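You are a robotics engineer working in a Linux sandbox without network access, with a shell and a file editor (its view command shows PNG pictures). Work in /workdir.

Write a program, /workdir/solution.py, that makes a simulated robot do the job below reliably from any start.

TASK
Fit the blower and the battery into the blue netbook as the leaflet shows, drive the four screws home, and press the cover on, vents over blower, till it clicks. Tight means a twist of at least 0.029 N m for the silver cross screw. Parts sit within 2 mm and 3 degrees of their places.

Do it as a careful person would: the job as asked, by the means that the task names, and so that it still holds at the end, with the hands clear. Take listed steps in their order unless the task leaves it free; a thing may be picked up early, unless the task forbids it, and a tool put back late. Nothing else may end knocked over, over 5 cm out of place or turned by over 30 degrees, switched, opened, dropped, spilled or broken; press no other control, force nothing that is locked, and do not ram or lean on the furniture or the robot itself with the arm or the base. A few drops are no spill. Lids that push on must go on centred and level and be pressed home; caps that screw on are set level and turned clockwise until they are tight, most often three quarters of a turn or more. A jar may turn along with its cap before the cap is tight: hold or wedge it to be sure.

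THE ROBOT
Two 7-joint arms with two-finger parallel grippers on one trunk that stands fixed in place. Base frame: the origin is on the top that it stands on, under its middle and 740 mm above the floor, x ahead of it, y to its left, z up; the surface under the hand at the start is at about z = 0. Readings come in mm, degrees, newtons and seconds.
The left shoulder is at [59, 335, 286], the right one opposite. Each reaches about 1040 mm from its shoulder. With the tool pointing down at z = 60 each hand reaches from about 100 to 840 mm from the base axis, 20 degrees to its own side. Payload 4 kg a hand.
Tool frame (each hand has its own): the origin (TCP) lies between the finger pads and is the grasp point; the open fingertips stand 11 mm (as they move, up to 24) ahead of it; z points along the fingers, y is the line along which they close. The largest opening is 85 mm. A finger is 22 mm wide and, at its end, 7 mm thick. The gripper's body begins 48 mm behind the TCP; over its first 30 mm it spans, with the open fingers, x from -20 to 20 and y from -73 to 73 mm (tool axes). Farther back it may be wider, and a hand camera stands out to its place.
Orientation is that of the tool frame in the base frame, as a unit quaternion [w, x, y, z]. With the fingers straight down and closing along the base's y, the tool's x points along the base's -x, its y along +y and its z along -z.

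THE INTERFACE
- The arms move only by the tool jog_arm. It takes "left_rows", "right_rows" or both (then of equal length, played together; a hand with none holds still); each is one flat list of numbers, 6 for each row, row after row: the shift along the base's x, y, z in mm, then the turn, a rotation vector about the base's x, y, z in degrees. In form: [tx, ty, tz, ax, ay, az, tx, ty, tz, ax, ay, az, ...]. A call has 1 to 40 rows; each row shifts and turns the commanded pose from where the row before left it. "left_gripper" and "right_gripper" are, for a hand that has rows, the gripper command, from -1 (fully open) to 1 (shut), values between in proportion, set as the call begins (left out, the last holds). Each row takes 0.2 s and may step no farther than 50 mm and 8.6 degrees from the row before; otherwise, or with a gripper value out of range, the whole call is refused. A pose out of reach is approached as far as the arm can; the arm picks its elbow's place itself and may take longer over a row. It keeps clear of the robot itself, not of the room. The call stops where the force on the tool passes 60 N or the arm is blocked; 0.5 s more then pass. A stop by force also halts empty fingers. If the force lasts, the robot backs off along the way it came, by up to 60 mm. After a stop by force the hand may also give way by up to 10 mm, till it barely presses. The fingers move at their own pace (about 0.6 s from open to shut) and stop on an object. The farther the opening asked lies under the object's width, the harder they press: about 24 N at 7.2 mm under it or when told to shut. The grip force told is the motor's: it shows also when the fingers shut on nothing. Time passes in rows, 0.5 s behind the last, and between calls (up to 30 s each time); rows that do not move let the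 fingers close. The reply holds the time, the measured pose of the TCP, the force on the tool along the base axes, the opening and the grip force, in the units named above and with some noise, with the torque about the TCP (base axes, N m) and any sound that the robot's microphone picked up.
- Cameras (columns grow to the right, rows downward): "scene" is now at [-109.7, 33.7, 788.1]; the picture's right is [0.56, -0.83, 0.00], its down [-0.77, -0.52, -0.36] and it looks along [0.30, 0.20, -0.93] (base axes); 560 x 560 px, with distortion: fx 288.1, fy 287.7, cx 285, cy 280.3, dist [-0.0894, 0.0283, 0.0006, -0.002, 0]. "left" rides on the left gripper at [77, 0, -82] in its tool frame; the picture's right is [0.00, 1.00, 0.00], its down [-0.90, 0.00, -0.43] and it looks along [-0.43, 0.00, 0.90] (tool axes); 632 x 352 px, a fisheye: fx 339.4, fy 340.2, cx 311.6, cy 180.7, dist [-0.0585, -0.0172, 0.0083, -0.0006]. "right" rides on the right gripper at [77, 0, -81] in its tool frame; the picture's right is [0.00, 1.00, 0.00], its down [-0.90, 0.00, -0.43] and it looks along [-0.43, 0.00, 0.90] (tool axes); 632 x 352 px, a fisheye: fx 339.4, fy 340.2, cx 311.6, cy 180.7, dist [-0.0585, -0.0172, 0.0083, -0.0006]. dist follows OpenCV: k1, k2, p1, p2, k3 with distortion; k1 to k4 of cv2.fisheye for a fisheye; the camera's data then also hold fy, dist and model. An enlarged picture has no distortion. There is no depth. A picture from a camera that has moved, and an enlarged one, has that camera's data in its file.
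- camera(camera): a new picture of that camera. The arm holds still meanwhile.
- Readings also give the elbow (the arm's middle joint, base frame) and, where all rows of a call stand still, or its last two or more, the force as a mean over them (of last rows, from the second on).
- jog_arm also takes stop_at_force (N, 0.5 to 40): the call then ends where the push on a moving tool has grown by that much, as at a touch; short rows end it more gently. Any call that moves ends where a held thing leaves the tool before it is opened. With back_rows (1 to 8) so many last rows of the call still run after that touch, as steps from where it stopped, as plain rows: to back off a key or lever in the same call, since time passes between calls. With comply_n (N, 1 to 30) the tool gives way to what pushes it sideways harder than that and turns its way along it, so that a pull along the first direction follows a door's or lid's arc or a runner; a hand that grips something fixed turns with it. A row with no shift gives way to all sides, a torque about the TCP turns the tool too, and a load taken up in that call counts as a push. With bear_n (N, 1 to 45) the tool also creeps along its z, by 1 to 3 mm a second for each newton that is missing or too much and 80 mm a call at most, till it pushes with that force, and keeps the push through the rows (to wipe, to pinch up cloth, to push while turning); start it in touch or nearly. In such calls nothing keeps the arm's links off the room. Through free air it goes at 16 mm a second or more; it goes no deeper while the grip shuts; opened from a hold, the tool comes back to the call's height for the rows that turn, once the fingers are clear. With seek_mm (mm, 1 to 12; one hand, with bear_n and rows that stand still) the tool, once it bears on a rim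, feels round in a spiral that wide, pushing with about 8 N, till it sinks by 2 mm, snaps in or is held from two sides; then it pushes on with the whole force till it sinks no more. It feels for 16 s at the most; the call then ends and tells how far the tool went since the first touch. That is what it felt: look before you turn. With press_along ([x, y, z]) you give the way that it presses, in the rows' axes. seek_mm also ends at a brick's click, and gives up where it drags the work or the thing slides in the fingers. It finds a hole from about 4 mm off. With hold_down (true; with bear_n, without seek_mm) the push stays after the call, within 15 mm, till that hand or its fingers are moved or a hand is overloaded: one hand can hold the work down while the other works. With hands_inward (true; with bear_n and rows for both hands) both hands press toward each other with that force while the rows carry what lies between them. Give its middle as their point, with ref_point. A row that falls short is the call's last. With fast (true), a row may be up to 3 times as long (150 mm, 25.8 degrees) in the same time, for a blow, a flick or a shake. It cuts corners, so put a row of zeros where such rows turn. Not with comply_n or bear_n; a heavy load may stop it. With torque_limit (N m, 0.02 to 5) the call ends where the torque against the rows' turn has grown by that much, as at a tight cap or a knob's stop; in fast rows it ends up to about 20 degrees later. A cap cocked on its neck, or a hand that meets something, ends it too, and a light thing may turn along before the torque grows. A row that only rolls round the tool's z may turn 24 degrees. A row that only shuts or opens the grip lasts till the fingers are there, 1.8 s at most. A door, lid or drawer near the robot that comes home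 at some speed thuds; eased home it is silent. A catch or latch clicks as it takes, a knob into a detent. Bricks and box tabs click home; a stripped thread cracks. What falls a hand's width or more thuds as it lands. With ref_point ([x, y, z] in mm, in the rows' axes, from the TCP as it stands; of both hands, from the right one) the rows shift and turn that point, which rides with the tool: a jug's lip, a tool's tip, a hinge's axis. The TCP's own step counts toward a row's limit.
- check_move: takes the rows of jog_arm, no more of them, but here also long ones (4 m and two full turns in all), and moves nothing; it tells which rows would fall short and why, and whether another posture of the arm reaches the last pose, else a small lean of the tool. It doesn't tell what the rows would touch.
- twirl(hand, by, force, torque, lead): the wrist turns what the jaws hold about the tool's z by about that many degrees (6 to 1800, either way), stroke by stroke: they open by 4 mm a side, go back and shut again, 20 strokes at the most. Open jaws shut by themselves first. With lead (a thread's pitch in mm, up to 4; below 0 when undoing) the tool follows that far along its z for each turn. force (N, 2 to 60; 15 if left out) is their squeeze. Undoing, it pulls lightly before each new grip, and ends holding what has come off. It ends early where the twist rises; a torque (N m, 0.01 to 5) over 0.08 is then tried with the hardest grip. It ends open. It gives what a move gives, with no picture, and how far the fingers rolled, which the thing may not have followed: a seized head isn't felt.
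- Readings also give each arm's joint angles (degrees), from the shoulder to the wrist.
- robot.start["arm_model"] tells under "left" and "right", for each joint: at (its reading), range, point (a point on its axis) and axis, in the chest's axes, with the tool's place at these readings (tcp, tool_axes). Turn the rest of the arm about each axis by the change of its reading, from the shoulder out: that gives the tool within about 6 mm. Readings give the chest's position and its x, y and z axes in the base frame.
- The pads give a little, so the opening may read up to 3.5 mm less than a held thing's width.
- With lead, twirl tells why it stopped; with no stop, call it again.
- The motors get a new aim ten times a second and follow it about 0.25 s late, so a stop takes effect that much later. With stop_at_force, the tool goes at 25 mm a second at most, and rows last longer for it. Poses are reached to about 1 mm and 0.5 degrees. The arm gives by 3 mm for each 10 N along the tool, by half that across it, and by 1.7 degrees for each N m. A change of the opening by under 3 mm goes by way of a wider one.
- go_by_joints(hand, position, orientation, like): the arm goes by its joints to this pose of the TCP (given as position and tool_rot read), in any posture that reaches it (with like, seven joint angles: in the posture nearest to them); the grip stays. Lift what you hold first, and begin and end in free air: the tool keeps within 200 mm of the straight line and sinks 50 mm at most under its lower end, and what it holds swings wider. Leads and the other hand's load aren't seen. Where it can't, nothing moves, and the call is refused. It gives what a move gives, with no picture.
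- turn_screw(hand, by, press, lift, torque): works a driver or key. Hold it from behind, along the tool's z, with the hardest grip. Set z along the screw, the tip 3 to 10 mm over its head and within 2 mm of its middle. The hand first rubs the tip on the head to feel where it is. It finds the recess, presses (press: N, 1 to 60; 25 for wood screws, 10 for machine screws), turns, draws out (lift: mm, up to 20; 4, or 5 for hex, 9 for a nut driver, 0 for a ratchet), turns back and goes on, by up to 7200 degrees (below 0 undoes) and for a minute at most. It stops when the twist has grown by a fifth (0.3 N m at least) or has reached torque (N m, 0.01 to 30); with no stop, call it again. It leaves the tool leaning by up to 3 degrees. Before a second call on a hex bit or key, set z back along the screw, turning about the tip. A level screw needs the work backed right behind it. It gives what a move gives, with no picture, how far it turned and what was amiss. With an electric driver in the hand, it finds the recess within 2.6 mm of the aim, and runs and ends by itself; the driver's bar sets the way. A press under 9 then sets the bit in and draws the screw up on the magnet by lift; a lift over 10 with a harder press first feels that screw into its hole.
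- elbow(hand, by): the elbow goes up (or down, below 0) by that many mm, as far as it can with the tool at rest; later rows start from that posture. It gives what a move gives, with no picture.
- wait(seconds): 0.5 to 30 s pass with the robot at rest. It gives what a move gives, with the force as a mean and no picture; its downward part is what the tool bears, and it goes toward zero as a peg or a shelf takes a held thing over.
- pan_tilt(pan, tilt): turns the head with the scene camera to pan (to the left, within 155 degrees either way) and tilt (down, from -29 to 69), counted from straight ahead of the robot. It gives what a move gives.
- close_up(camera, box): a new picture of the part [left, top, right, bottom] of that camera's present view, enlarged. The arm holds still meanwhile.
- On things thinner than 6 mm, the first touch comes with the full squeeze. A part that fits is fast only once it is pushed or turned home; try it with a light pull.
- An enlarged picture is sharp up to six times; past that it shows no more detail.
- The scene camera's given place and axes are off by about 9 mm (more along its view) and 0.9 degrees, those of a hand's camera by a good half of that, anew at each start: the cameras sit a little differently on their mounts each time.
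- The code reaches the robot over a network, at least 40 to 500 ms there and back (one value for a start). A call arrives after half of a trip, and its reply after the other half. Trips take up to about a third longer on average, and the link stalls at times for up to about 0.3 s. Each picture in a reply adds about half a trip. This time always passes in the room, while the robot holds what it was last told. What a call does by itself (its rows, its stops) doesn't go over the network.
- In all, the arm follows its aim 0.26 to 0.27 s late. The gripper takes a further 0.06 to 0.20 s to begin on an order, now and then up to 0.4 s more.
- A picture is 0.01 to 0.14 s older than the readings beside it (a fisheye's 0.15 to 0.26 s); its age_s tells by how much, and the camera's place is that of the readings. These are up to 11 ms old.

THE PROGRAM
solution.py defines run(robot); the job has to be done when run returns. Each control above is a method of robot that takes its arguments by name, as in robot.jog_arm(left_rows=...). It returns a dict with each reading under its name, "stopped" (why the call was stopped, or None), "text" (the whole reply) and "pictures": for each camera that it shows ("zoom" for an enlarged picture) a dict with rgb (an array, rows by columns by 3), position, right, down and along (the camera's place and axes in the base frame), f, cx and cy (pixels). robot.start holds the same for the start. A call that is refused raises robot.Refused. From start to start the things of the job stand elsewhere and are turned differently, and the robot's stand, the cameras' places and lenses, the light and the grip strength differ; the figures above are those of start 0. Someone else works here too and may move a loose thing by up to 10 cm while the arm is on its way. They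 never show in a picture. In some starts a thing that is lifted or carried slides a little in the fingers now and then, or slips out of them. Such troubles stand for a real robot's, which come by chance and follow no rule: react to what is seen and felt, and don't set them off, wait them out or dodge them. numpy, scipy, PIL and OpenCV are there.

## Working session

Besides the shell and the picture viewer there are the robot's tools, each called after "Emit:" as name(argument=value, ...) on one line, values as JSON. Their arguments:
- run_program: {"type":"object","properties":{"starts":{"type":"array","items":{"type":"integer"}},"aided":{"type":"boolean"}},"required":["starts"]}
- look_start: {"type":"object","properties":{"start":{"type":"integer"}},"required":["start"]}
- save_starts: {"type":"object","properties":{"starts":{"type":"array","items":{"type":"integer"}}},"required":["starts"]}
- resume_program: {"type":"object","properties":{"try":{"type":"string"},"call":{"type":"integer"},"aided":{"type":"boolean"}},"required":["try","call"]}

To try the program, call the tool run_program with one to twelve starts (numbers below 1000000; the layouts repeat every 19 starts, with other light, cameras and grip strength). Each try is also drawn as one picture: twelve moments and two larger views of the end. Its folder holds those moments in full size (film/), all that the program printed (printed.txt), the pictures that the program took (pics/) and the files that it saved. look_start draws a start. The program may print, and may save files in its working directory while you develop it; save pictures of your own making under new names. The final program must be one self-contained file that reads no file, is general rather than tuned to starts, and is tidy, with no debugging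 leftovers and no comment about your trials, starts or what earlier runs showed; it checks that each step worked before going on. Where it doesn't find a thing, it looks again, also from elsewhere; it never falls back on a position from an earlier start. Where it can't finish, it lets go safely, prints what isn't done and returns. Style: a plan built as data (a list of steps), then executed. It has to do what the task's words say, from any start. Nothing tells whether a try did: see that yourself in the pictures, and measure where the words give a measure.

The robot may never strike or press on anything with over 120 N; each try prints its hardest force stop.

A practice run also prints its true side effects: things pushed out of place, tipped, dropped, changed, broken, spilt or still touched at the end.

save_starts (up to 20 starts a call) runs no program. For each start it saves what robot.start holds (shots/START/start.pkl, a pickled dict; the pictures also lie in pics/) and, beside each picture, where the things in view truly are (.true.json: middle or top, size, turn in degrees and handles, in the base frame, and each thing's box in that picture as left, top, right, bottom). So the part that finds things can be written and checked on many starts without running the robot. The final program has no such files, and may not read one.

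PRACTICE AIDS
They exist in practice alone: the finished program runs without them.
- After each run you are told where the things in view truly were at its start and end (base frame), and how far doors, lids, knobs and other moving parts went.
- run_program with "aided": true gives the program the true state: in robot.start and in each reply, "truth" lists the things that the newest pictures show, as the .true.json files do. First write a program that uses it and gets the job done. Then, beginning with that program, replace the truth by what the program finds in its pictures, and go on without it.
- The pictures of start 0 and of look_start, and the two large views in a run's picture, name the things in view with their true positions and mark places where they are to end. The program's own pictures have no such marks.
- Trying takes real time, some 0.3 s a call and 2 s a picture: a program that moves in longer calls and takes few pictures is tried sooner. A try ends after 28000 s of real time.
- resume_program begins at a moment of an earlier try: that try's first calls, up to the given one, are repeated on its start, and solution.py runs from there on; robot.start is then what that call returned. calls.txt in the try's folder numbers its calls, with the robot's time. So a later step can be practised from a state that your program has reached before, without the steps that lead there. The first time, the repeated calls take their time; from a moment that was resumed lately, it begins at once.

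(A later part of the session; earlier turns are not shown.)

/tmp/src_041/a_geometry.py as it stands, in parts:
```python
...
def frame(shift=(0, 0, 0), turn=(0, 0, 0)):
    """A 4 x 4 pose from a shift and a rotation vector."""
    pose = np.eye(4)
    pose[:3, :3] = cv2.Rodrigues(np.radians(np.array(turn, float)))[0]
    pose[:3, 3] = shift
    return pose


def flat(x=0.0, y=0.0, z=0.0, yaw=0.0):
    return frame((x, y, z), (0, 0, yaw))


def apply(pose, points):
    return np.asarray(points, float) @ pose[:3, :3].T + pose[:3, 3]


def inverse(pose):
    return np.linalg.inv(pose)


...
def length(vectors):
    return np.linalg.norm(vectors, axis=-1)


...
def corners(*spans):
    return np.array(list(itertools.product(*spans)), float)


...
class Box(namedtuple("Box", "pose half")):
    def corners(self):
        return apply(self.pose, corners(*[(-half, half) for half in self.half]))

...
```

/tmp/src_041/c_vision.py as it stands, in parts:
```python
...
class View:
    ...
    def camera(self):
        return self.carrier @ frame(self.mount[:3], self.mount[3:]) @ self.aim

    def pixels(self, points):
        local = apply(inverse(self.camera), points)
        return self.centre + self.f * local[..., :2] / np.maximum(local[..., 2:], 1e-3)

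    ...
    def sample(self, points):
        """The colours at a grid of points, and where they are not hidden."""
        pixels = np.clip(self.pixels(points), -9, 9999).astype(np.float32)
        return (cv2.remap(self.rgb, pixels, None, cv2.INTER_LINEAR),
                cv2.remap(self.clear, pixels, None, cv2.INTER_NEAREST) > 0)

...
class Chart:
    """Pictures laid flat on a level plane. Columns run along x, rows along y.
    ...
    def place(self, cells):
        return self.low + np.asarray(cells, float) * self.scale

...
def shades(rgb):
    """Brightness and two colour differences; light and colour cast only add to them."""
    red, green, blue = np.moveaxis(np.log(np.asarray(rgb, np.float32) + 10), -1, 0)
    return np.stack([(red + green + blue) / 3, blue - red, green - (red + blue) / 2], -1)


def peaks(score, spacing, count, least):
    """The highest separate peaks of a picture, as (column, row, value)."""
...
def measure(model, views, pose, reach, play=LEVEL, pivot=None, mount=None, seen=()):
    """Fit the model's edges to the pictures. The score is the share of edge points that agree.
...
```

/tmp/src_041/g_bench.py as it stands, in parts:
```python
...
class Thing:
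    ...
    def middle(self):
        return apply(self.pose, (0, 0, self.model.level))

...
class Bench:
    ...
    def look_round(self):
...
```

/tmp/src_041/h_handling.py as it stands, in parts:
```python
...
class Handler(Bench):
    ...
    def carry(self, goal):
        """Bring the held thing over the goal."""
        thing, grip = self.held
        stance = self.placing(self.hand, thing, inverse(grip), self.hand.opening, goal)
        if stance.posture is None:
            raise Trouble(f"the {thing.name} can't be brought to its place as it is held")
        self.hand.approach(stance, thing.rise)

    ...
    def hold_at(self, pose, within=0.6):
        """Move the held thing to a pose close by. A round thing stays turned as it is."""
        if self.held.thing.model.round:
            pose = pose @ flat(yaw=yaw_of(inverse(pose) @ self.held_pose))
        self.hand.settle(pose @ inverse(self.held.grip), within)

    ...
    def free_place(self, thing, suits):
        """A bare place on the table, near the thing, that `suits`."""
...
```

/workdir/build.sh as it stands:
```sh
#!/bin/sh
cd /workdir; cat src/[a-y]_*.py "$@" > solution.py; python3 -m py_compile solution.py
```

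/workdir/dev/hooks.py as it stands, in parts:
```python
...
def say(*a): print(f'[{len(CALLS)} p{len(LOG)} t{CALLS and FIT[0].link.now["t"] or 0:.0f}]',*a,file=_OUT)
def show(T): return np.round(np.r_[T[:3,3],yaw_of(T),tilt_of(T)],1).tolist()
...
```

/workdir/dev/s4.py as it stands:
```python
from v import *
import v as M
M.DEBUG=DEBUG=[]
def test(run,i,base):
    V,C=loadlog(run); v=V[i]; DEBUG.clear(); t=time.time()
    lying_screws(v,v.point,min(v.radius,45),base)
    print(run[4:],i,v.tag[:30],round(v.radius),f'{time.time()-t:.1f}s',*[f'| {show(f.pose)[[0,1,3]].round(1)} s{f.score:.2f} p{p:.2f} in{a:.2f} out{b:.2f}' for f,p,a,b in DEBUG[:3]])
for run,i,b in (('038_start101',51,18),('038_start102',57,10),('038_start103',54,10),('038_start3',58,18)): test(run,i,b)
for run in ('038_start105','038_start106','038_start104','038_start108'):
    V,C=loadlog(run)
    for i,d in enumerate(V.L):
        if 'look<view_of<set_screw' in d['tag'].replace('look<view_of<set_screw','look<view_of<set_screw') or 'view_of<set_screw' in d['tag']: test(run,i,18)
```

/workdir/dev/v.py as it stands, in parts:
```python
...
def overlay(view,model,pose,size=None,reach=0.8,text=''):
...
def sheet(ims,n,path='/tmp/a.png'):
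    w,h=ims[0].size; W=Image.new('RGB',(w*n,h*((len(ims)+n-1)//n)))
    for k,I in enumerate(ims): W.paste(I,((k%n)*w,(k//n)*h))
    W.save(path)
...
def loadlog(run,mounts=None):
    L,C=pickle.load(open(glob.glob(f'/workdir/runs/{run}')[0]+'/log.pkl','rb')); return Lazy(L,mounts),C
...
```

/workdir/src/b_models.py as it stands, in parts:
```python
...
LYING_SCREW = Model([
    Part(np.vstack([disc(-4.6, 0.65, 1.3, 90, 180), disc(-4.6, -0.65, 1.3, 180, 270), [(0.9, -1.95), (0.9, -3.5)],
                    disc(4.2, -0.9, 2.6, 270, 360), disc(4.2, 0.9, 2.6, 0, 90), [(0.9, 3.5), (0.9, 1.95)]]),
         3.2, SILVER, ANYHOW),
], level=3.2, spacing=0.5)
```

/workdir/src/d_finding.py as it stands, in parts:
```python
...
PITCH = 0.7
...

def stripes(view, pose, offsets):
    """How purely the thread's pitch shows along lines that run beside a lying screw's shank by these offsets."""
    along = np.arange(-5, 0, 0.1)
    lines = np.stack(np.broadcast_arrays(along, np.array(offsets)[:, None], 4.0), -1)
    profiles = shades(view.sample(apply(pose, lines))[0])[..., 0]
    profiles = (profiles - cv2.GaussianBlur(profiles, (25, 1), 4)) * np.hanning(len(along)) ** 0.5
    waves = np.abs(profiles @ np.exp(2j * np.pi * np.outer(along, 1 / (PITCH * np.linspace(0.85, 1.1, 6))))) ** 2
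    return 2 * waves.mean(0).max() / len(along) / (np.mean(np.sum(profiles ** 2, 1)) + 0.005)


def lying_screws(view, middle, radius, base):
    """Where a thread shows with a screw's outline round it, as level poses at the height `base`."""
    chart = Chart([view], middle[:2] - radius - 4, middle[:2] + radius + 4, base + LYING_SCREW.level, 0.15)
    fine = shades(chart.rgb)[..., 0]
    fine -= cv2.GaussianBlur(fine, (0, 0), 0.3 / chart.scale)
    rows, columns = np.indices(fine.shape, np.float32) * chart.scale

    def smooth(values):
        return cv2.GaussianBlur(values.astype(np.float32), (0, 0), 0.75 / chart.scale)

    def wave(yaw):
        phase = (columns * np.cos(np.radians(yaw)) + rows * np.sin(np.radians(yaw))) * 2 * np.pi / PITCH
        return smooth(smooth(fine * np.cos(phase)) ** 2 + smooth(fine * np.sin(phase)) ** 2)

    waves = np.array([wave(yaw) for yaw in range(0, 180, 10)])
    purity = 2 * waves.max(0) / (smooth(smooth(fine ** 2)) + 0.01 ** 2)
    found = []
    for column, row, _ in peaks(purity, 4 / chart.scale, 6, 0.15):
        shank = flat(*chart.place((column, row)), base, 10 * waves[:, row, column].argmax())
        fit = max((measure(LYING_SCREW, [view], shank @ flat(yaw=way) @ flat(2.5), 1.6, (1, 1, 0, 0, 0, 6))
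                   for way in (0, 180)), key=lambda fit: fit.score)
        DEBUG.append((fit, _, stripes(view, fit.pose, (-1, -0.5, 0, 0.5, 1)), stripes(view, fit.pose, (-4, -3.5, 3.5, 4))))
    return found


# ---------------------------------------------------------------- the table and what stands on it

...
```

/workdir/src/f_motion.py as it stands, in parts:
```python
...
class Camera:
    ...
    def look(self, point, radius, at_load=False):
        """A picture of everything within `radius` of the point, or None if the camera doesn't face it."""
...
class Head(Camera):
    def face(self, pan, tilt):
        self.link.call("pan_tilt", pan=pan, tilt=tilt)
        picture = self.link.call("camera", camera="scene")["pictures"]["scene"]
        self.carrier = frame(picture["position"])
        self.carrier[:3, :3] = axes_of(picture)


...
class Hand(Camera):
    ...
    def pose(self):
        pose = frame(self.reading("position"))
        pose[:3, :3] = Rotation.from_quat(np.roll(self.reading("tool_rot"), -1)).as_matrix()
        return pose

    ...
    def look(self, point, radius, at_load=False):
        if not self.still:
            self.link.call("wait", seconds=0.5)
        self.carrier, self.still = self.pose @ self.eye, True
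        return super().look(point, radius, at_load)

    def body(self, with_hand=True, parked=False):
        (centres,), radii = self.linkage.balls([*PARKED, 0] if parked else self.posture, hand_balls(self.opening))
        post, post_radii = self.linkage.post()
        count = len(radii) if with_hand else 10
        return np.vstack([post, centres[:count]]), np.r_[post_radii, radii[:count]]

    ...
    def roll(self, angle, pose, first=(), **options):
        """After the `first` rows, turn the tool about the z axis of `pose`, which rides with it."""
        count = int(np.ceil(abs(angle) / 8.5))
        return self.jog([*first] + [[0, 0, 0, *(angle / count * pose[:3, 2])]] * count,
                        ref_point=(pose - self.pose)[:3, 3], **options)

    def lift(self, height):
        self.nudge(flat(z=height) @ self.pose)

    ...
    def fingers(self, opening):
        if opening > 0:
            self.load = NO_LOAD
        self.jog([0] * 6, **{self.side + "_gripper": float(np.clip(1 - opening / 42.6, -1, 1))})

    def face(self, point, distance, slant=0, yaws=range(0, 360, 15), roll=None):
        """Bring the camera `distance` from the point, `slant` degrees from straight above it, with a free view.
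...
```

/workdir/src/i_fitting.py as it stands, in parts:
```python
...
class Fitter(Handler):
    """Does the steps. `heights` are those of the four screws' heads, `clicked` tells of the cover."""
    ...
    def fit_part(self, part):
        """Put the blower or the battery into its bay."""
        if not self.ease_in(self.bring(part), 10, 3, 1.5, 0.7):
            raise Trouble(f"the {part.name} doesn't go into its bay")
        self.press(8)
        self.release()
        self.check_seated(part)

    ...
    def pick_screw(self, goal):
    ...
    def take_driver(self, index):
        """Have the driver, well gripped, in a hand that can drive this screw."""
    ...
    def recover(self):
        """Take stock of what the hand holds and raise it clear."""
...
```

```bash
cd /workdir && python3 - <<'EOF'
p='src/d_finding.py'; s=open(p).read()
a=s.index('def lying_screws'); b=s.index('# ---------------------------------------------------------------- the table and what')
s=s[:a]+'''def threads(chart):
    """Places and yaws at which fine stripes of the thread's pitch show, rather than coarser ones or a mere edge."""
    fine = shades(chart.rgb)[..., 0]
    fine -= cv2.GaussianBlur(fine, (0, 0), 0.3 / chart.scale)
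    rows, columns = np.indices(fine.shape, np.float32) * chart.scale

    def smooth(values):
        return cv2.GaussianBlur(values.astype(np.float32), (0, 0), 1.1 / chart.scale)

    def wave(yaw, pitch):
        phase = np.float32(2 * np.pi / pitch) * (columns * np.float32(np.cos(yaw)) + rows * np.float32(np.sin(yaw)))
        return np.hypot(smooth(fine * np.cos(phase)), smooth(fine * np.sin(phase)))

    yaws = np.arange(0, 180, 7.5)
    waves = np.array([wave(yaw, 0.97 * PITCH) - wave(yaw, 1.4 * PITCH) for yaw in np.radians(yaws)])
    purity = waves.max(0) / np.sqrt(smooth(fine ** 2) + 0.01 ** 2)
    return [(*chart.place((column, row)), yaws[waves[:, row, column].argmax()], _)
            for column, row, _ in peaks(purity, 4 / chart.scale, 6, 0.1)]


def lying_screws(view, middle, radius, base):
    """Where a thread shows with a screw's outline round it, as level poses at the height `base`."""
    chart = Chart([view], middle[:2] - radius - 4, middle[:2] + radius + 4, base + LYING_SCREW.level, 0.17)
    found = []
    for x, y, yaw, _ in threads(chart):
        fit = max((measure(LYING_SCREW, [view], flat(x, y, base, yaw + way) @ flat(2.5), 1.6, (1, 1, 0, 0, 0, 6))
                   for way in (0, 180)), key=lambda fit: fit.score)
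        DEBUG.append((fit, _, stripes(view, fit.pose, (-1, -0.5, 0, 0.5, 1)), stripes(view, fit.pose, (-4, -3.5, 3.5, 4))))
    return found


'''+s[b:]
open(p,'w').write(s)
EOF
cd dev && python3 s4.py | cut -c1-230
```

```text
start101 51 3:look<view_of<locate_screw 21 0.5s | [174.6 408.2  39.8] s0.87 p0.44 in0.60 out0.02 | [151.1 394.2 178.3] s0.32 p0.19 in0.10 out0.09 | [156.6 388.5  -4. ] s0.32 p0.18 in0.15 out0.07
start102 57 6:look<view_of<locate_screw 21 0.6s | [209.1 193.8  -2.9] s0.67 p0.38 in0.58 out0.02 | [ 200.8  207.6 -179.7] s0.26 p0.20 in0.10 out0.06 | [221.  188.   81.1] s0.42 p0.16 in0.17 out0.16
start103 54 4:look<view_of<locate_screw 21 0.7s | [273.5 365.8 -89. ] s0.43 p0.32 in0.25 out0.25 | [270.  346.7 -10. ] s0.84 p0.29 in0.57 out0.03 | [267.7 368.8 111.9] s0.31 p0.25 in0.18 out0.25
start3 58 5:look<view_of<locate_screw 21 0.5s | [219.9  -9.1  95.6] s0.89 p0.18 in0.51 out0.06 | [206.1   0.2  -2.4] s0.40 p0.17 in0.14 out0.08 | [207.7   3.   -2.9] s0.43 p0.16 in0.23 out0.33
start105 38 3:look<view_of<set_screw 17 0.5s | [208.6 286.5   8.4] s0.25 p0.31 in0.20 out0.14 | [204.1 295.  176.1] s0.32 p0.31 in0.18 out0.16 | [221.5 306.7   3.1] s0.57 p0.27 in0.21 out0.14
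start105 49 4:look<view_of<set_screw 17 0.6s | [257.1 253.1 168.5] s0.37 p0.25 in0.12 out0.12 | [262.5 265.8   6.8] s0.34 p0.22 in0.13 out0.11 | [260.9 248.8   7.2] s0.30 p0.21 in0.06 out0.07
start105 55 5:look<view_of<set_screw 17 0.5s | [266.  131.2 -96.7] s0.49 p0.34 in0.18 out0.09 | [ 273.5  145.  -100.9] s0.52 p0.28 in0.15 out0.24 | [265.6 153.1  92.4] s0.63 p0.25 in0.05 out0.04
start105 64 6:look<view_of<set_screw 17 0.5s | [246.3  88.3  89.7] s0.22 p0.24 in0.01 out0.01 | [243.4 103.9  88.8] s0.27 p0.23 in0.13 out0.12 | [ 204.8  112.9 -179.2] s0.24 p0.22 in0.12 out0.09
start106 38 3:look<view_of<set_screw 17 0.4s | [161.1 293.9  -8.1] s0.28 p0.27 in0.10 out0.12 | [184.1 312.3 -77.4] s0.33 p0.23 in0.03 out0.09 | [189.9 312.2 -94.3] s0.37 p0.23 in0.02 out0.02
start106 49 4:look<view_of<set_screw 17 0.5s | [ 205.8  277.2 -170.6] s0.36 p0.21 in0.17 out0.15 | [210.9 263.9   1.4] s0.43 p0.20 in0.14 out0.12 | [208.7 254.7   1.6] s0.36 p0.19 in0.06 out0.03
start106 54 5:look<view_of<set_screw 17 0.5s | [201.  150.3   1.9] s0.40 p0.21 in0.09 out0.11 | [201.5 159.6  -5.9] s0.49 p0.16 in0.10 out0.10 | [202.7 153.7  -5.1] s0.42 p0.15 in0.23 out0.34
start106 59 6:look<view_of<set_screw 17 0.5s | [182.4 113.9 101.9] s0.45 p0.19 in0.18 out0.20 | [187.7  87.7  96.9] s0.27 p0.17 in0.01 out0.01 | [155.8 103.4 -17.6] s0.30 p0.15 in0.09 out0.15
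start104 44 3:look<view_of<set_screw 17 0.5s | [218.7 106.4   2.9] s0.49 p0.24 in0.18 out0.08 | [229.3 111.9 -88.5] s0.58 p0.24 in0.20 out0.16 | [223.9 111.2 -85. ] s0.60 p0.23 in0.15 out0.13
start104 49 4:look<view_of<set_screw 17 0.5s | [271.3  65.  -87.4] s0.56 p0.19 in0.20 out0.14 | [ 256.3   78.1 -177.6] s0.28 p0.17 in0.09 out0.09 | [255.6  53.  169. ] s0.39 p0.15 in0.07 out0.08
start104 54 5:look<view_of<set_screw 17 0.5s | [271.2 -53.8 -98. ] s0.40 p0.29 in0.23 out0.16 | [266.6 -54.2 -82.9] s0.43 p0.27 in0.26 out0.24 | [262.5 -54.2 -86.1] s0.54 p0.22 in0.21 out0.24
start104 59 6:look<view_of<set_screw 17 0.5s | [240.3 -83.   83.6] s0.77 p0.44 in0.15 out0.10 | [245.2 -83.   94. ] s0.59 p0.42 in0.15 out0.13 | [ 203.1  -86.  -179.4] s0.21 p0.25 in0.15 out0.17
start108 46 3:look<view_of<set_screw 17 0.5s | [168.2  52.6  13.2] s0.49 p0.22 in0.15 out0.03 | [152.8  39.2 176.3] s0.28 p0.22 in0.14 out0.11 | [159.3  44.6   6.7] s0.31 p0.20 in0.10 out0.09
start108 51 4:look<view_of<set_screw 17 0.6s | [206.   28.8 180. ] s0.31 p0.28 in0.16 out0.14 | [217.1  14.2 -89.9] s0.45 p0.28 in0.21 out0.20 | [220.8  13.8 -99.9] s0.49 p0.25 in0.17 out0.18
start108 56 5:look<view_of<set_screw 17 0.5s | [ 214.8 -123.2  -86.5] s0.46 p0.25 in0.01 out0.02 | [ 218.9 -104.1  -99.1] s0.43 p0.24 in0.12 out0.18 | [ 214.5 -103.   -86.5] s0.54 p0.22 in0.03 out0.05
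start108 61 6:look<view_of<set_screw 17 0.5s | [ 184.5 -134.3   98.9] s0.51 p0.17 in0.14 out0.13 | [ 152.4 -144.4 -179.2] s0.34 p0.16 in0.15 out0.10 | [ 169.6 -161.6   83.9] s0.46 p0.15 in0.16 out0.20
```

```bash
cd /workdir && python3 - <<'EOF'
p='src/d_finding.py'; s=open(p).read()
a=s.index('def stripes'); b=s.index('# ---------------------------------------------------------------- the table and what')
s=s[:a]+'''def threads(view, middle, radius):
    """Poses at which stripes of the thread's pitch show along x, on a patch no wider than a shank."""
    scale, found = 0.15, []
    steps, along = np.arange(-radius - 4, radius + 4, scale), np.arange(-17, 18)[None] * scale
    grid, window = np.stack(np.broadcast_arrays(steps, steps[:, None], 0), -1), np.cos(along * np.pi / 5.6)
    for yaw in range(0, 180, 15):
        colours, clear = view.sample(apply(flat(*middle, yaw), grid))
        fine = np.log(colours.mean(-1) + 10)
        fine -= cv2.GaussianBlur(fine, (17, 1), 0.4 / scale)
        waves = [sum(cv2.filter2D(fine, -1, window * wave(2 * np.pi * along / (PITCH * share))) ** 2 for wave in (np.sin, np.cos))
                 for share in (0.88, 0.96, 1.04)]
        purity = (np.max([cv2.blur(power, (1, 13)) for power in waves], 0) * 2 / along.size
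                  / (cv2.blur(cv2.filter2D(fine ** 2, -1, window ** 2), (1, 13)) + 0.003))
        beside = np.roll(purity, int(4 / scale), 0) + np.roll(purity, -int(4 / scale), 0)
        found += [(value, flat(*middle, yaw) @ flat(steps[column], steps[row]))
                  for column, row, value in peaks((purity - beside / 2) * clear, 4 / scale, 2, 0.2)]
    return sorted(found, key=lambda entry: -entry[0])[:6]


def lying_screws(view, middle, radius, base):
    """Where a thread shows with a screw's outline round it, as level poses at the height `base`."""
    found = []
    for _, shank in threads(view, (*middle[:2], base + 4), radius):
        fit = max((measure(LYING_SCREW, [view], shank @ flat(yaw=way) @ flat(2.3, 0, -4), 1.6, (1, 1, 0, 0, 0, 8))
                   for way in (0, 180)), key=lambda fit: fit.score)
        DEBUG.append((fit, _, 0,0))
    return found


'''+s[b:]
open(p,'w').write(s)
EOF
cd dev && sed -i 's/ in{a:.2f} out{b:.2f}//; s/DEBUG\[:3\]/DEBUG[:5]/' s4.py && python3 s4.py | cut -c1-250
```

```text
start101 51 3:look<view_of<locate_screw 21 0.5s | [174.7 408.1  40.8] s0.87 p0.67 | [174.6 408.1  39.9] s0.87 p0.61 | [174.5 408.2  40.1] s0.90 p0.58 | [ 171.2  405.5 -146.6] s0.73 p0.49 | [173.7 407.5  54.4] s0.82 p0.39
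start102 57 6:look<view_of<locate_screw 21 0.5s | [209.2 193.5   1.4] s0.66 p0.62 | [209.1 193.8  -3. ] s0.70 p0.61 | [208.6 195.3  32.4] s0.51 p0.52 | [209.1 193.2 -12.9] s0.66 p0.52 | [209.5 190.8 -42.4] s0.40 p0.32
start103 54 4:look<view_of<locate_screw 21 0.4s | [270.  346.7  -9.7] s0.82 p0.65 | [266.6 347.9 153. ] s0.69 p0.54 | [270.  346.7  -9.3] s0.84 p0.50 | [270.  347.1  -2.2] s0.82 p0.37 | [ 273.1  367.4 -103.1] s0.33 p0.21
start3 58 5:look<view_of<locate_screw 21 0.5s | [219.9  -9.1  95.9] s0.89 p0.51 | [219.9  -9.1  95.7] s0.89 p0.50 | [218.4  -9.4 125. ] s0.68 p0.37 | [221.3  -9.5  62.8] s0.62 p0.37 | [200.1 -19.2 -53.5] s0.59 p0.31
start105 38 3:look<view_of<set_screw 17 0.4s | [ 230.   280.9 -104. ] s0.47 p0.40 | [232.  284.5 -66.9] s0.49 p0.32 | [217.7 284.5 -93.4] s0.57 p0.29 | [219.2 287.7 -70.2] s0.48 p0.26 | [ 214.   282.4 -153. ] s0.43 p0.25
start105 49 4:look<view_of<set_screw 17 0.1s | [242.4 262.3 -41.1] s0.25 p0.22
start105 55 5:look<view_of<set_screw 17 0.4s | [249.9 133.  -62.9] s0.61 p0.34 | [248.5 132.5 -93.7] s0.76 p0.29 | [ 247.7  133.2 -119. ] s0.75 p0.29 | [ 240.4  133.  -124.2] s0.74 p0.28 | [ 247.9  132.6 -102.7] s0.70 p0.26
start105 64 6:look<view_of<set_screw 17 0.4s | [241.9 116.6  90.3] s0.58 p0.40 | [243.4 118.2  15.4] s0.85 p0.24 | [227.1  92.5 -13.9] s0.51 p0.23 | [241.5 112.6  34.3] s0.57 p0.22 | [ 224.5   88.8 -111.2] s0.55 p0.22
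start106 38 3:look<view_of<set_screw 17 0.4s | [ 166.3  285.3 -104.5] s0.64 p0.31 | [166.6 293.  100. ] s0.46 p0.27 | [177.9 285.7  59.2] s0.32 p0.25 | [166.7 288.2  -3.5] s0.53 p0.24 | [176.7 313.5 -50.3] s0.52 p0.23
start106 49 4:look<view_of<set_screw 17 0.1s
start106 54 5:look<view_of<set_screw 17 0.4s | [195.8 131.3 -64.3] s0.63 p0.34 | [ 191.7  131.3 -119.9] s0.67 p0.30 | [194.4 130.8 -93.2] s0.68 p0.29 | [ 187.7  131.1 -124.5] s0.71 p0.28 | [ 193.8  130.9 -103.5] s0.68 p0.27
start106 59 6:look<view_of<set_screw 17 0.2s | [174.7  82.3 -18.3] s0.36 p0.31 | [190.6 111.3  -0.9] s0.62 p0.28 | [172.6  92.7  44.2] s0.73 p0.22
start104 44 3:look<view_of<set_screw 17 0.4s | [217.5  84.5 -92.1] s0.61 p0.42 | [218.   87.3 -69.9] s0.51 p0.26 | [217.4  86.5  -1.4] s0.51 p0.25 | [ 217.3   85.2 -100.3] s0.56 p0.24 | [ 222.2   88.3 -160.9] s0.49 p0.24
start104 49 4:look<view_of<set_screw 17 0.1s | [253.9  82.1 -22.4] s0.41 p0.20
start104 54 5:look<view_of<set_screw 17 0.4s | [248.2 -67.2 -64.5] s0.58 p0.34 | [ 243.5  -67.3 -121.9] s0.79 p0.30 | [ 246.6  -67.4 -100.3] s0.65 p0.29 | [ 246.3  -67.4 -103.3] s0.62 p0.26 | [246.8 -64.1  93.6] s0.63 p0.25
start104 59 6:look<view_of<set_screw 17 0.1s | [234.  -84.1 -80.2] s0.48 p0.23
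start108 46 3:look<view_of<set_screw 17 0.4s | [168.2  33.9 -76.4] s0.43 p0.48 | [167.1  42.   99.4] s0.46 p0.28 | [167.2  36.1  -1.2] s0.49 p0.27 | [ 171.8   37.7 -164.2] s0.52 p0.25 | [180.2  37.3  60.7] s0.39 p0.23
start108 51 4:look<view_of<set_screw 17 0.1s
start108 56 5:look<view_of<set_screw 17 0.4s | [198.9 -86.7 165.2] s0.43 p0.38 | [ 196.4 -114.8  125.8] s0.61 p0.33 | [ 195.9 -118.1 -121.9] s0.75 p0.30 | [ 191.1 -118.4 -123.2] s0.72 p0.30 | [ 197.  -118.6 -102.6] s0.66 p0.29
start108 61 6:look<view_of<set_screw 17 0.2s | [ 190.4 -134.5   27.2] s0.89 p0.22 | [ 184.4 -130.6   99.8] s0.50 p0.20
```

```bash
cd /workdir && python3 - <<'EOF'
p='src/d_finding.py'; s=open(p).read()
s=s.replace('''        DEBUG.append((fit, _, 0,0))
''','''        head, body = (np.log(view.sample(apply(fit.pose, grid).reshape(9, -1, 3))[0].mean(-1) + 10) for grid in
                      (corners(np.linspace(-2.6, 2.6, 9), np.linspace(1.8, 3.2, 8), (5,))[:, (1, 0, 2)],
                       corners(np.linspace(-1.3, 1.3, 9), np.linspace(-4.5, 0, 30), (4,))[:, (1, 0, 2)]))
        DEBUG.append((fit, _, head.mean()-body.mean(),head.std(1).mean(),body.std(1).mean()))
''')
open(p,'w').write(s)
EOF
cd dev && sed -i "s/p{p:.2f}' for f,p,a,b in DEBUG\[:5\]/p{p:.2f} d{a:.2f} h{b:.2f} b{c:.2f}' for f,p,a,b,c in DEBUG[:3] if p>0.27/; s/{show(f.pose)\[\[0,1,3\]\].round(1)} //; s/v.tag\[:30\],//" s4.py && python3 s4.py | cut -c1-250
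```

```text
start101 51 21 0.6s | s0.87 p0.67 d0.76 h0.01 b0.19 | s0.87 p0.61 d0.77 h0.02 b0.19 | s0.90 p0.58 d0.79 h0.02 b0.19
start102 57 21 0.6s | s0.66 p0.62 d0.32 h0.03 b0.14 | s0.70 p0.61 d0.40 h0.03 b0.13 | s0.51 p0.52 d0.09 h0.08 b0.28
start103 54 21 0.6s | s0.82 p0.65 d0.49 h0.03 b0.09 | s0.69 p0.54 d-0.43 h0.14 b0.09 | s0.84 p0.50 d0.49 h0.04 b0.09
start3 58 21 0.6s | s0.89 p0.51 d0.45 h0.06 b0.19 | s0.89 p0.50 d0.45 h0.06 b0.19 | s0.68 p0.37 d0.02 h0.14 b0.34
start105 38 17 0.5s | s0.47 p0.40 d-0.21 h0.31 b0.21 | s0.49 p0.32 d-0.08 h0.01 b0.13 | s0.57 p0.29 d0.18 h0.23 b0.07
start105 49 17 0.2s
start105 55 17 0.5s | s0.61 p0.34 d0.26 h0.32 b0.56 | s0.76 p0.29 d-0.05 h0.64 b0.58 | s0.75 p0.29 d-0.22 h0.69 b0.56
start105 64 17 0.5s | s0.58 p0.40 d-1.57 h0.45 b0.54
start106 38 17 0.5s | s0.64 p0.31 d-0.02 h0.16 b0.16
start106 49 17 0.1s
start106 54 17 0.5s | s0.63 p0.34 d0.28 h0.32 b0.58 | s0.67 p0.30 d-0.18 h0.68 b0.58 | s0.68 p0.29 d-0.05 h0.63 b0.59
start106 59 17 0.3s | s0.36 p0.31 d0.12 h0.04 b0.15 | s0.62 p0.28 d-0.79 h0.31 b0.05
start104 44 17 0.5s | s0.61 p0.42 d0.13 h0.22 b0.13
start104 49 17 0.1s
start104 54 17 0.5s | s0.58 p0.34 d0.27 h0.32 b0.55 | s0.79 p0.30 d-1.37 h0.61 b0.56 | s0.65 p0.29 d-0.16 h0.70 b0.56
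start104 59 17 0.2s
start108 46 17 0.5s | s0.43 p0.48 d-0.02 h0.13 b0.17 | s0.46 p0.28 d-0.15 h0.01 b0.14 | s0.49 p0.27 d0.23 h0.22 b0.29
start108 51 17 0.1s
start108 56 17 0.4s | s0.43 p0.38 d-1.38 h0.00 b0.71 | s0.61 p0.33 d0.12 h0.40 b0.51 | s0.75 p0.30 d-0.19 h0.64 b0.50
start108 61 17 0.2s
```

```bash
cd /workdir/dev && grep -n "TRUE green\|TROUBLE" ../runs/038_start110/trace.txt | tail -8 | cut -c1-150; cat > s5.py <<'EOF'
from v import *
V,C=loadlog('038_start110')
last=[t for t in V.L[-1]['truth'] if 'screwdriver' in t['name']]; print(last)
best=[]
for i in range(len(V)-40,len(V)):
    d=V.L[i]; T=[t for t in d['truth'] or [] if t['name'].endswith('screwdriver')]
    if T and T[0].get('tilt',0)>60:
        v=V[i]; c=np.array(T[0]['centre']); px=v.pixels(c)
        if (px>0).all() and (px<len(v.rgb)).all(): best.append((v.f/length(c-v.camera[:3,3]),i,T[0]))
best.sort(key=lambda b:-b[0]); print(best[:6])
if best: sheet([overlay(V[i],None,None,500,text=str(i)) for _,i,_ in best[:3]],3)
EOF
python3 s5.py
```

```text
350:[584 p106 t1159] TROUBLE Trouble('the screwdriver has slid in the fingers') at aim_at_screw < drive_screw
358:[588 p107 t1167]    TRUE green cross screwdriver [210.0, 408.0, 219.0] 150.0 26 
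382:[616 p113 t1205] TROUBLE Trouble('the screwdriver has slid in the fingers') at aim_at_screw < drive_screw
390:[620 p114 t1212]    TRUE green cross screwdriver [202.0, 412.0, 221.0] 151.0 34 
393:[623 p115 t1216]    TRUE green cross screwdriver [192.0, 433.0, 222.0] 166.0 34 
412:[656 p122 t1267] TROUBLE Trouble('the screwdriver has slid in the fingers') at check_driver < aim_at_screw < drive_screw
421:[661 p124 t1272] TROUBLE Trouble('the screwdriver has slid in the fingers') at check_driver < drive_screw
426:[672 p126 t1297]    TRUE green cross screwdriver [364.0, 83.0, 11.0] 145.0 90 
[{'name': 'green cross screwdriver', 'centre': [375.0, 137.0, 131.0], 'size': [21.0, 21.0, 128.0], 'yaw': -132.0, 'tilt': 24, 'foot_top_z': [68.0, 194.0]}, {'name': 'screwdriver foot', 'centre': [379.0, 132.0, 20.0], 'size': [60.0, 60.0, 39.0], 'yaw': -102.0, 'tilt': 0, 'foot_top_z': [0.0, 39.0]}]
[]
```

```bash
cd /workdir/dev && ls ../runs/038_start110/film ../runs/038_start110/pics | head -30 | tr '\n' ' '; python3 - <<'EOF'
from PIL import Image
import glob
F=sorted(glob.glob('/workdir/runs/038_start110/film/*.png')); print([(f[-25:],Image.open(f).size) for f in F[-3:]])
from v import *
V,C=loadlog('038_start110')
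ims=[Image.open(f).convert('RGB') for f in F[-2:]]
ims=[I.resize((600,int(600*I.size[1]/I.size[0]))).crop((0,0,600,500)) for I in ims]
ims.append(overlay(V[len(V)-1],None,None,500).crop((0,0,600,500)))
sheet(ims,3)
EOF
```

```text
../runs/038_start110/film: 00_0s.png 01_35s.png 02_79s.png 03_153s.png 04_217s.png 05_302s.png 06_463s.png 07_640s.png 08_838s.png 09_987s.png 10_1156s.png 11_1304s.png  ../runs/038_start110/pics: 000_left.json 000_left.png 000_right.json 000_right.png 000_scene.json 000_scene.png 010_scene.json 010_scene.png 011_zoom.json 011_zoom.png 012_zoom.json 012_zoom.png 013_zoom.json 013_zoom.png 014_zoom.json [('start110/film/09_987s.png', (640, 400)), ('tart110/film/10_1156s.png', (640, 400)), ('tart110/film/11_1304s.png', (640, 400))]
```

View /tmp/a.png

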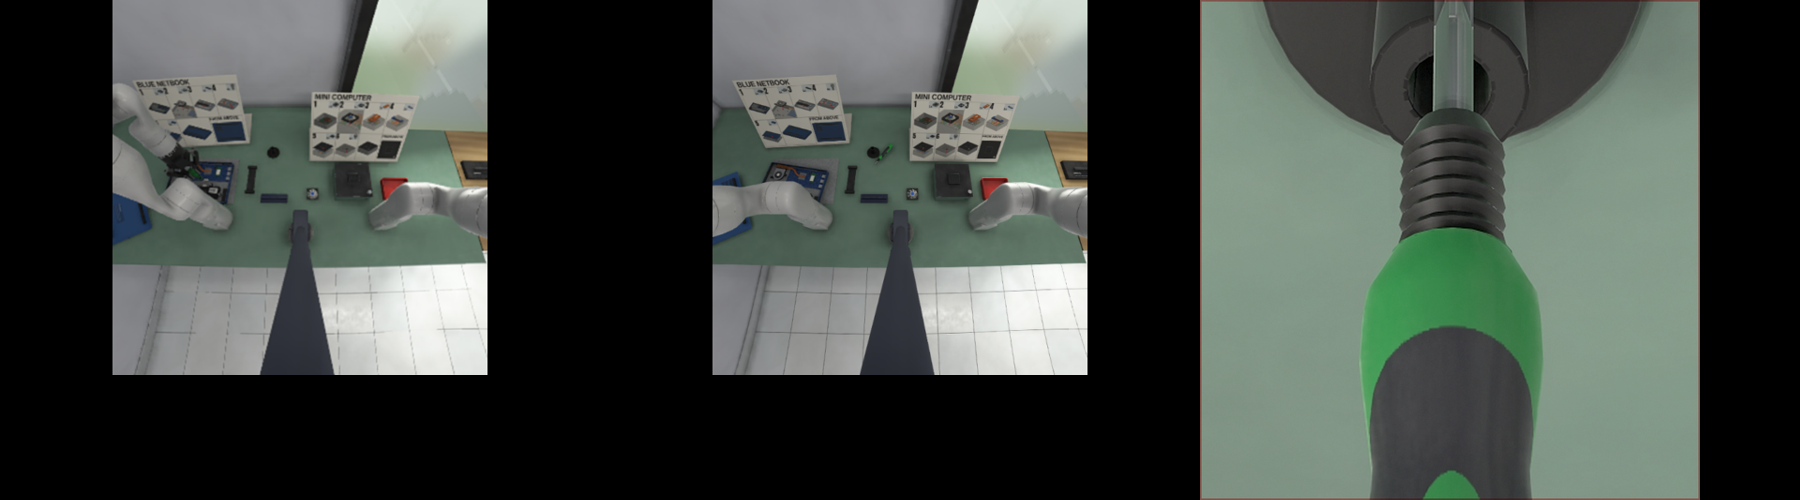

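```bash
cd /workdir && cat > dev/r.py <<'EOF'
def _run(robot):
    f=Fitter(robot); FIT[0]=f; TAG[0]='x'
    rng=np.random.default_rng(int(abs(robot.start['right_position'][0]*10+robot.start['left_position'][1]*1000)))
    f.look_round()
    try: f.fit_part(f.battery)
    except Trouble as e: say('TROUBLE',e); f.recover()
    def truths(word): return [t for t in TRUTH[0] if t['name']==word]
    seen=[]
    def drop(thing,place,height,word):
        h=f.hand; f.carry(place); f.hold_at(flat(z=height)@place@frame(turn=(*rng.normal(size=2)*4,0)),2)
        at=f.held_pose; h.fingers(h.opening+12); f.held=None; h.lift(40)
        if thing in f.screws: f.screws.remove(thing)
        h.face(at[:3,3]*(1,1,0),380); h.look(at[:3,3]*(1,1,0),260)
        T=[t for t in truths(word) if all(length(np.subtract(t['centre'][:2],s))>3 for s in seen+[s.pose[:2,3] for s in f.screws])]
        if not T: say('DROP',word,'not seen'); return
        t=min(T,key=lambda t:length(t['centre'][:2]-at[:2,3])); c=np.array(t['centre']); seen.append(c[:2])
        say('DROP',word,'from',show(at),'netbook uv',apply(inverse(f.netbook.pose),at[:3,3]).round()[:2],'->',apply(inverse(f.netbook.pose),c).round(),'moved',round(length(c[:2]-at[:2,3])),'tilt',t['tilt'])
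        TAG[0]='drop'
        if thing is f.driver:
            h.face(c,170); h.look(c,90); h.face(c,260,30); h.look(c,90)
        else:
            h.face(c,170); h.look(c,21); p=c+(*rng.uniform(-30,30,2),0); h.face(p,170); h.look(p,45)
        TAG[0]='x'
    for k in range(4):
        try:
            if k<2: place=f.netbook.pose@flat(rng.uniform(-110,110),rng.uniform(-65,0),19)
            else: place=f.netbook.pose@flat(rng.uniform(-100,100),-140 if k==2 else -100,0); place=f.free_place(f.screws[0],lambda p:True) if f.screws else place
            f.pick_screw(place); drop(f.held.thing,place,(25,50,25,70)[k],'silver cross screw')
        except Exception as e: say('TROUBLE',repr(e)); f.held=None; f.hand.fingers(30); f.recover()
    try:
        f.take_driver(1)
        place=f.netbook.pose@flat(rng.uniform(-110,110),rng.uniform(-65,0),19) if rng.random()<0.6 else flat(*f.foot.pose[:2,3],0)@flat(-60,30)
        drop(f.driver,place,rng.uniform(25,60),'green cross screwdriver')
    except Exception as e: say('TROUBLE',repr(e))
EOF
./build.sh dev/hooks.py dev/r.py
```

```text
(no output)
```

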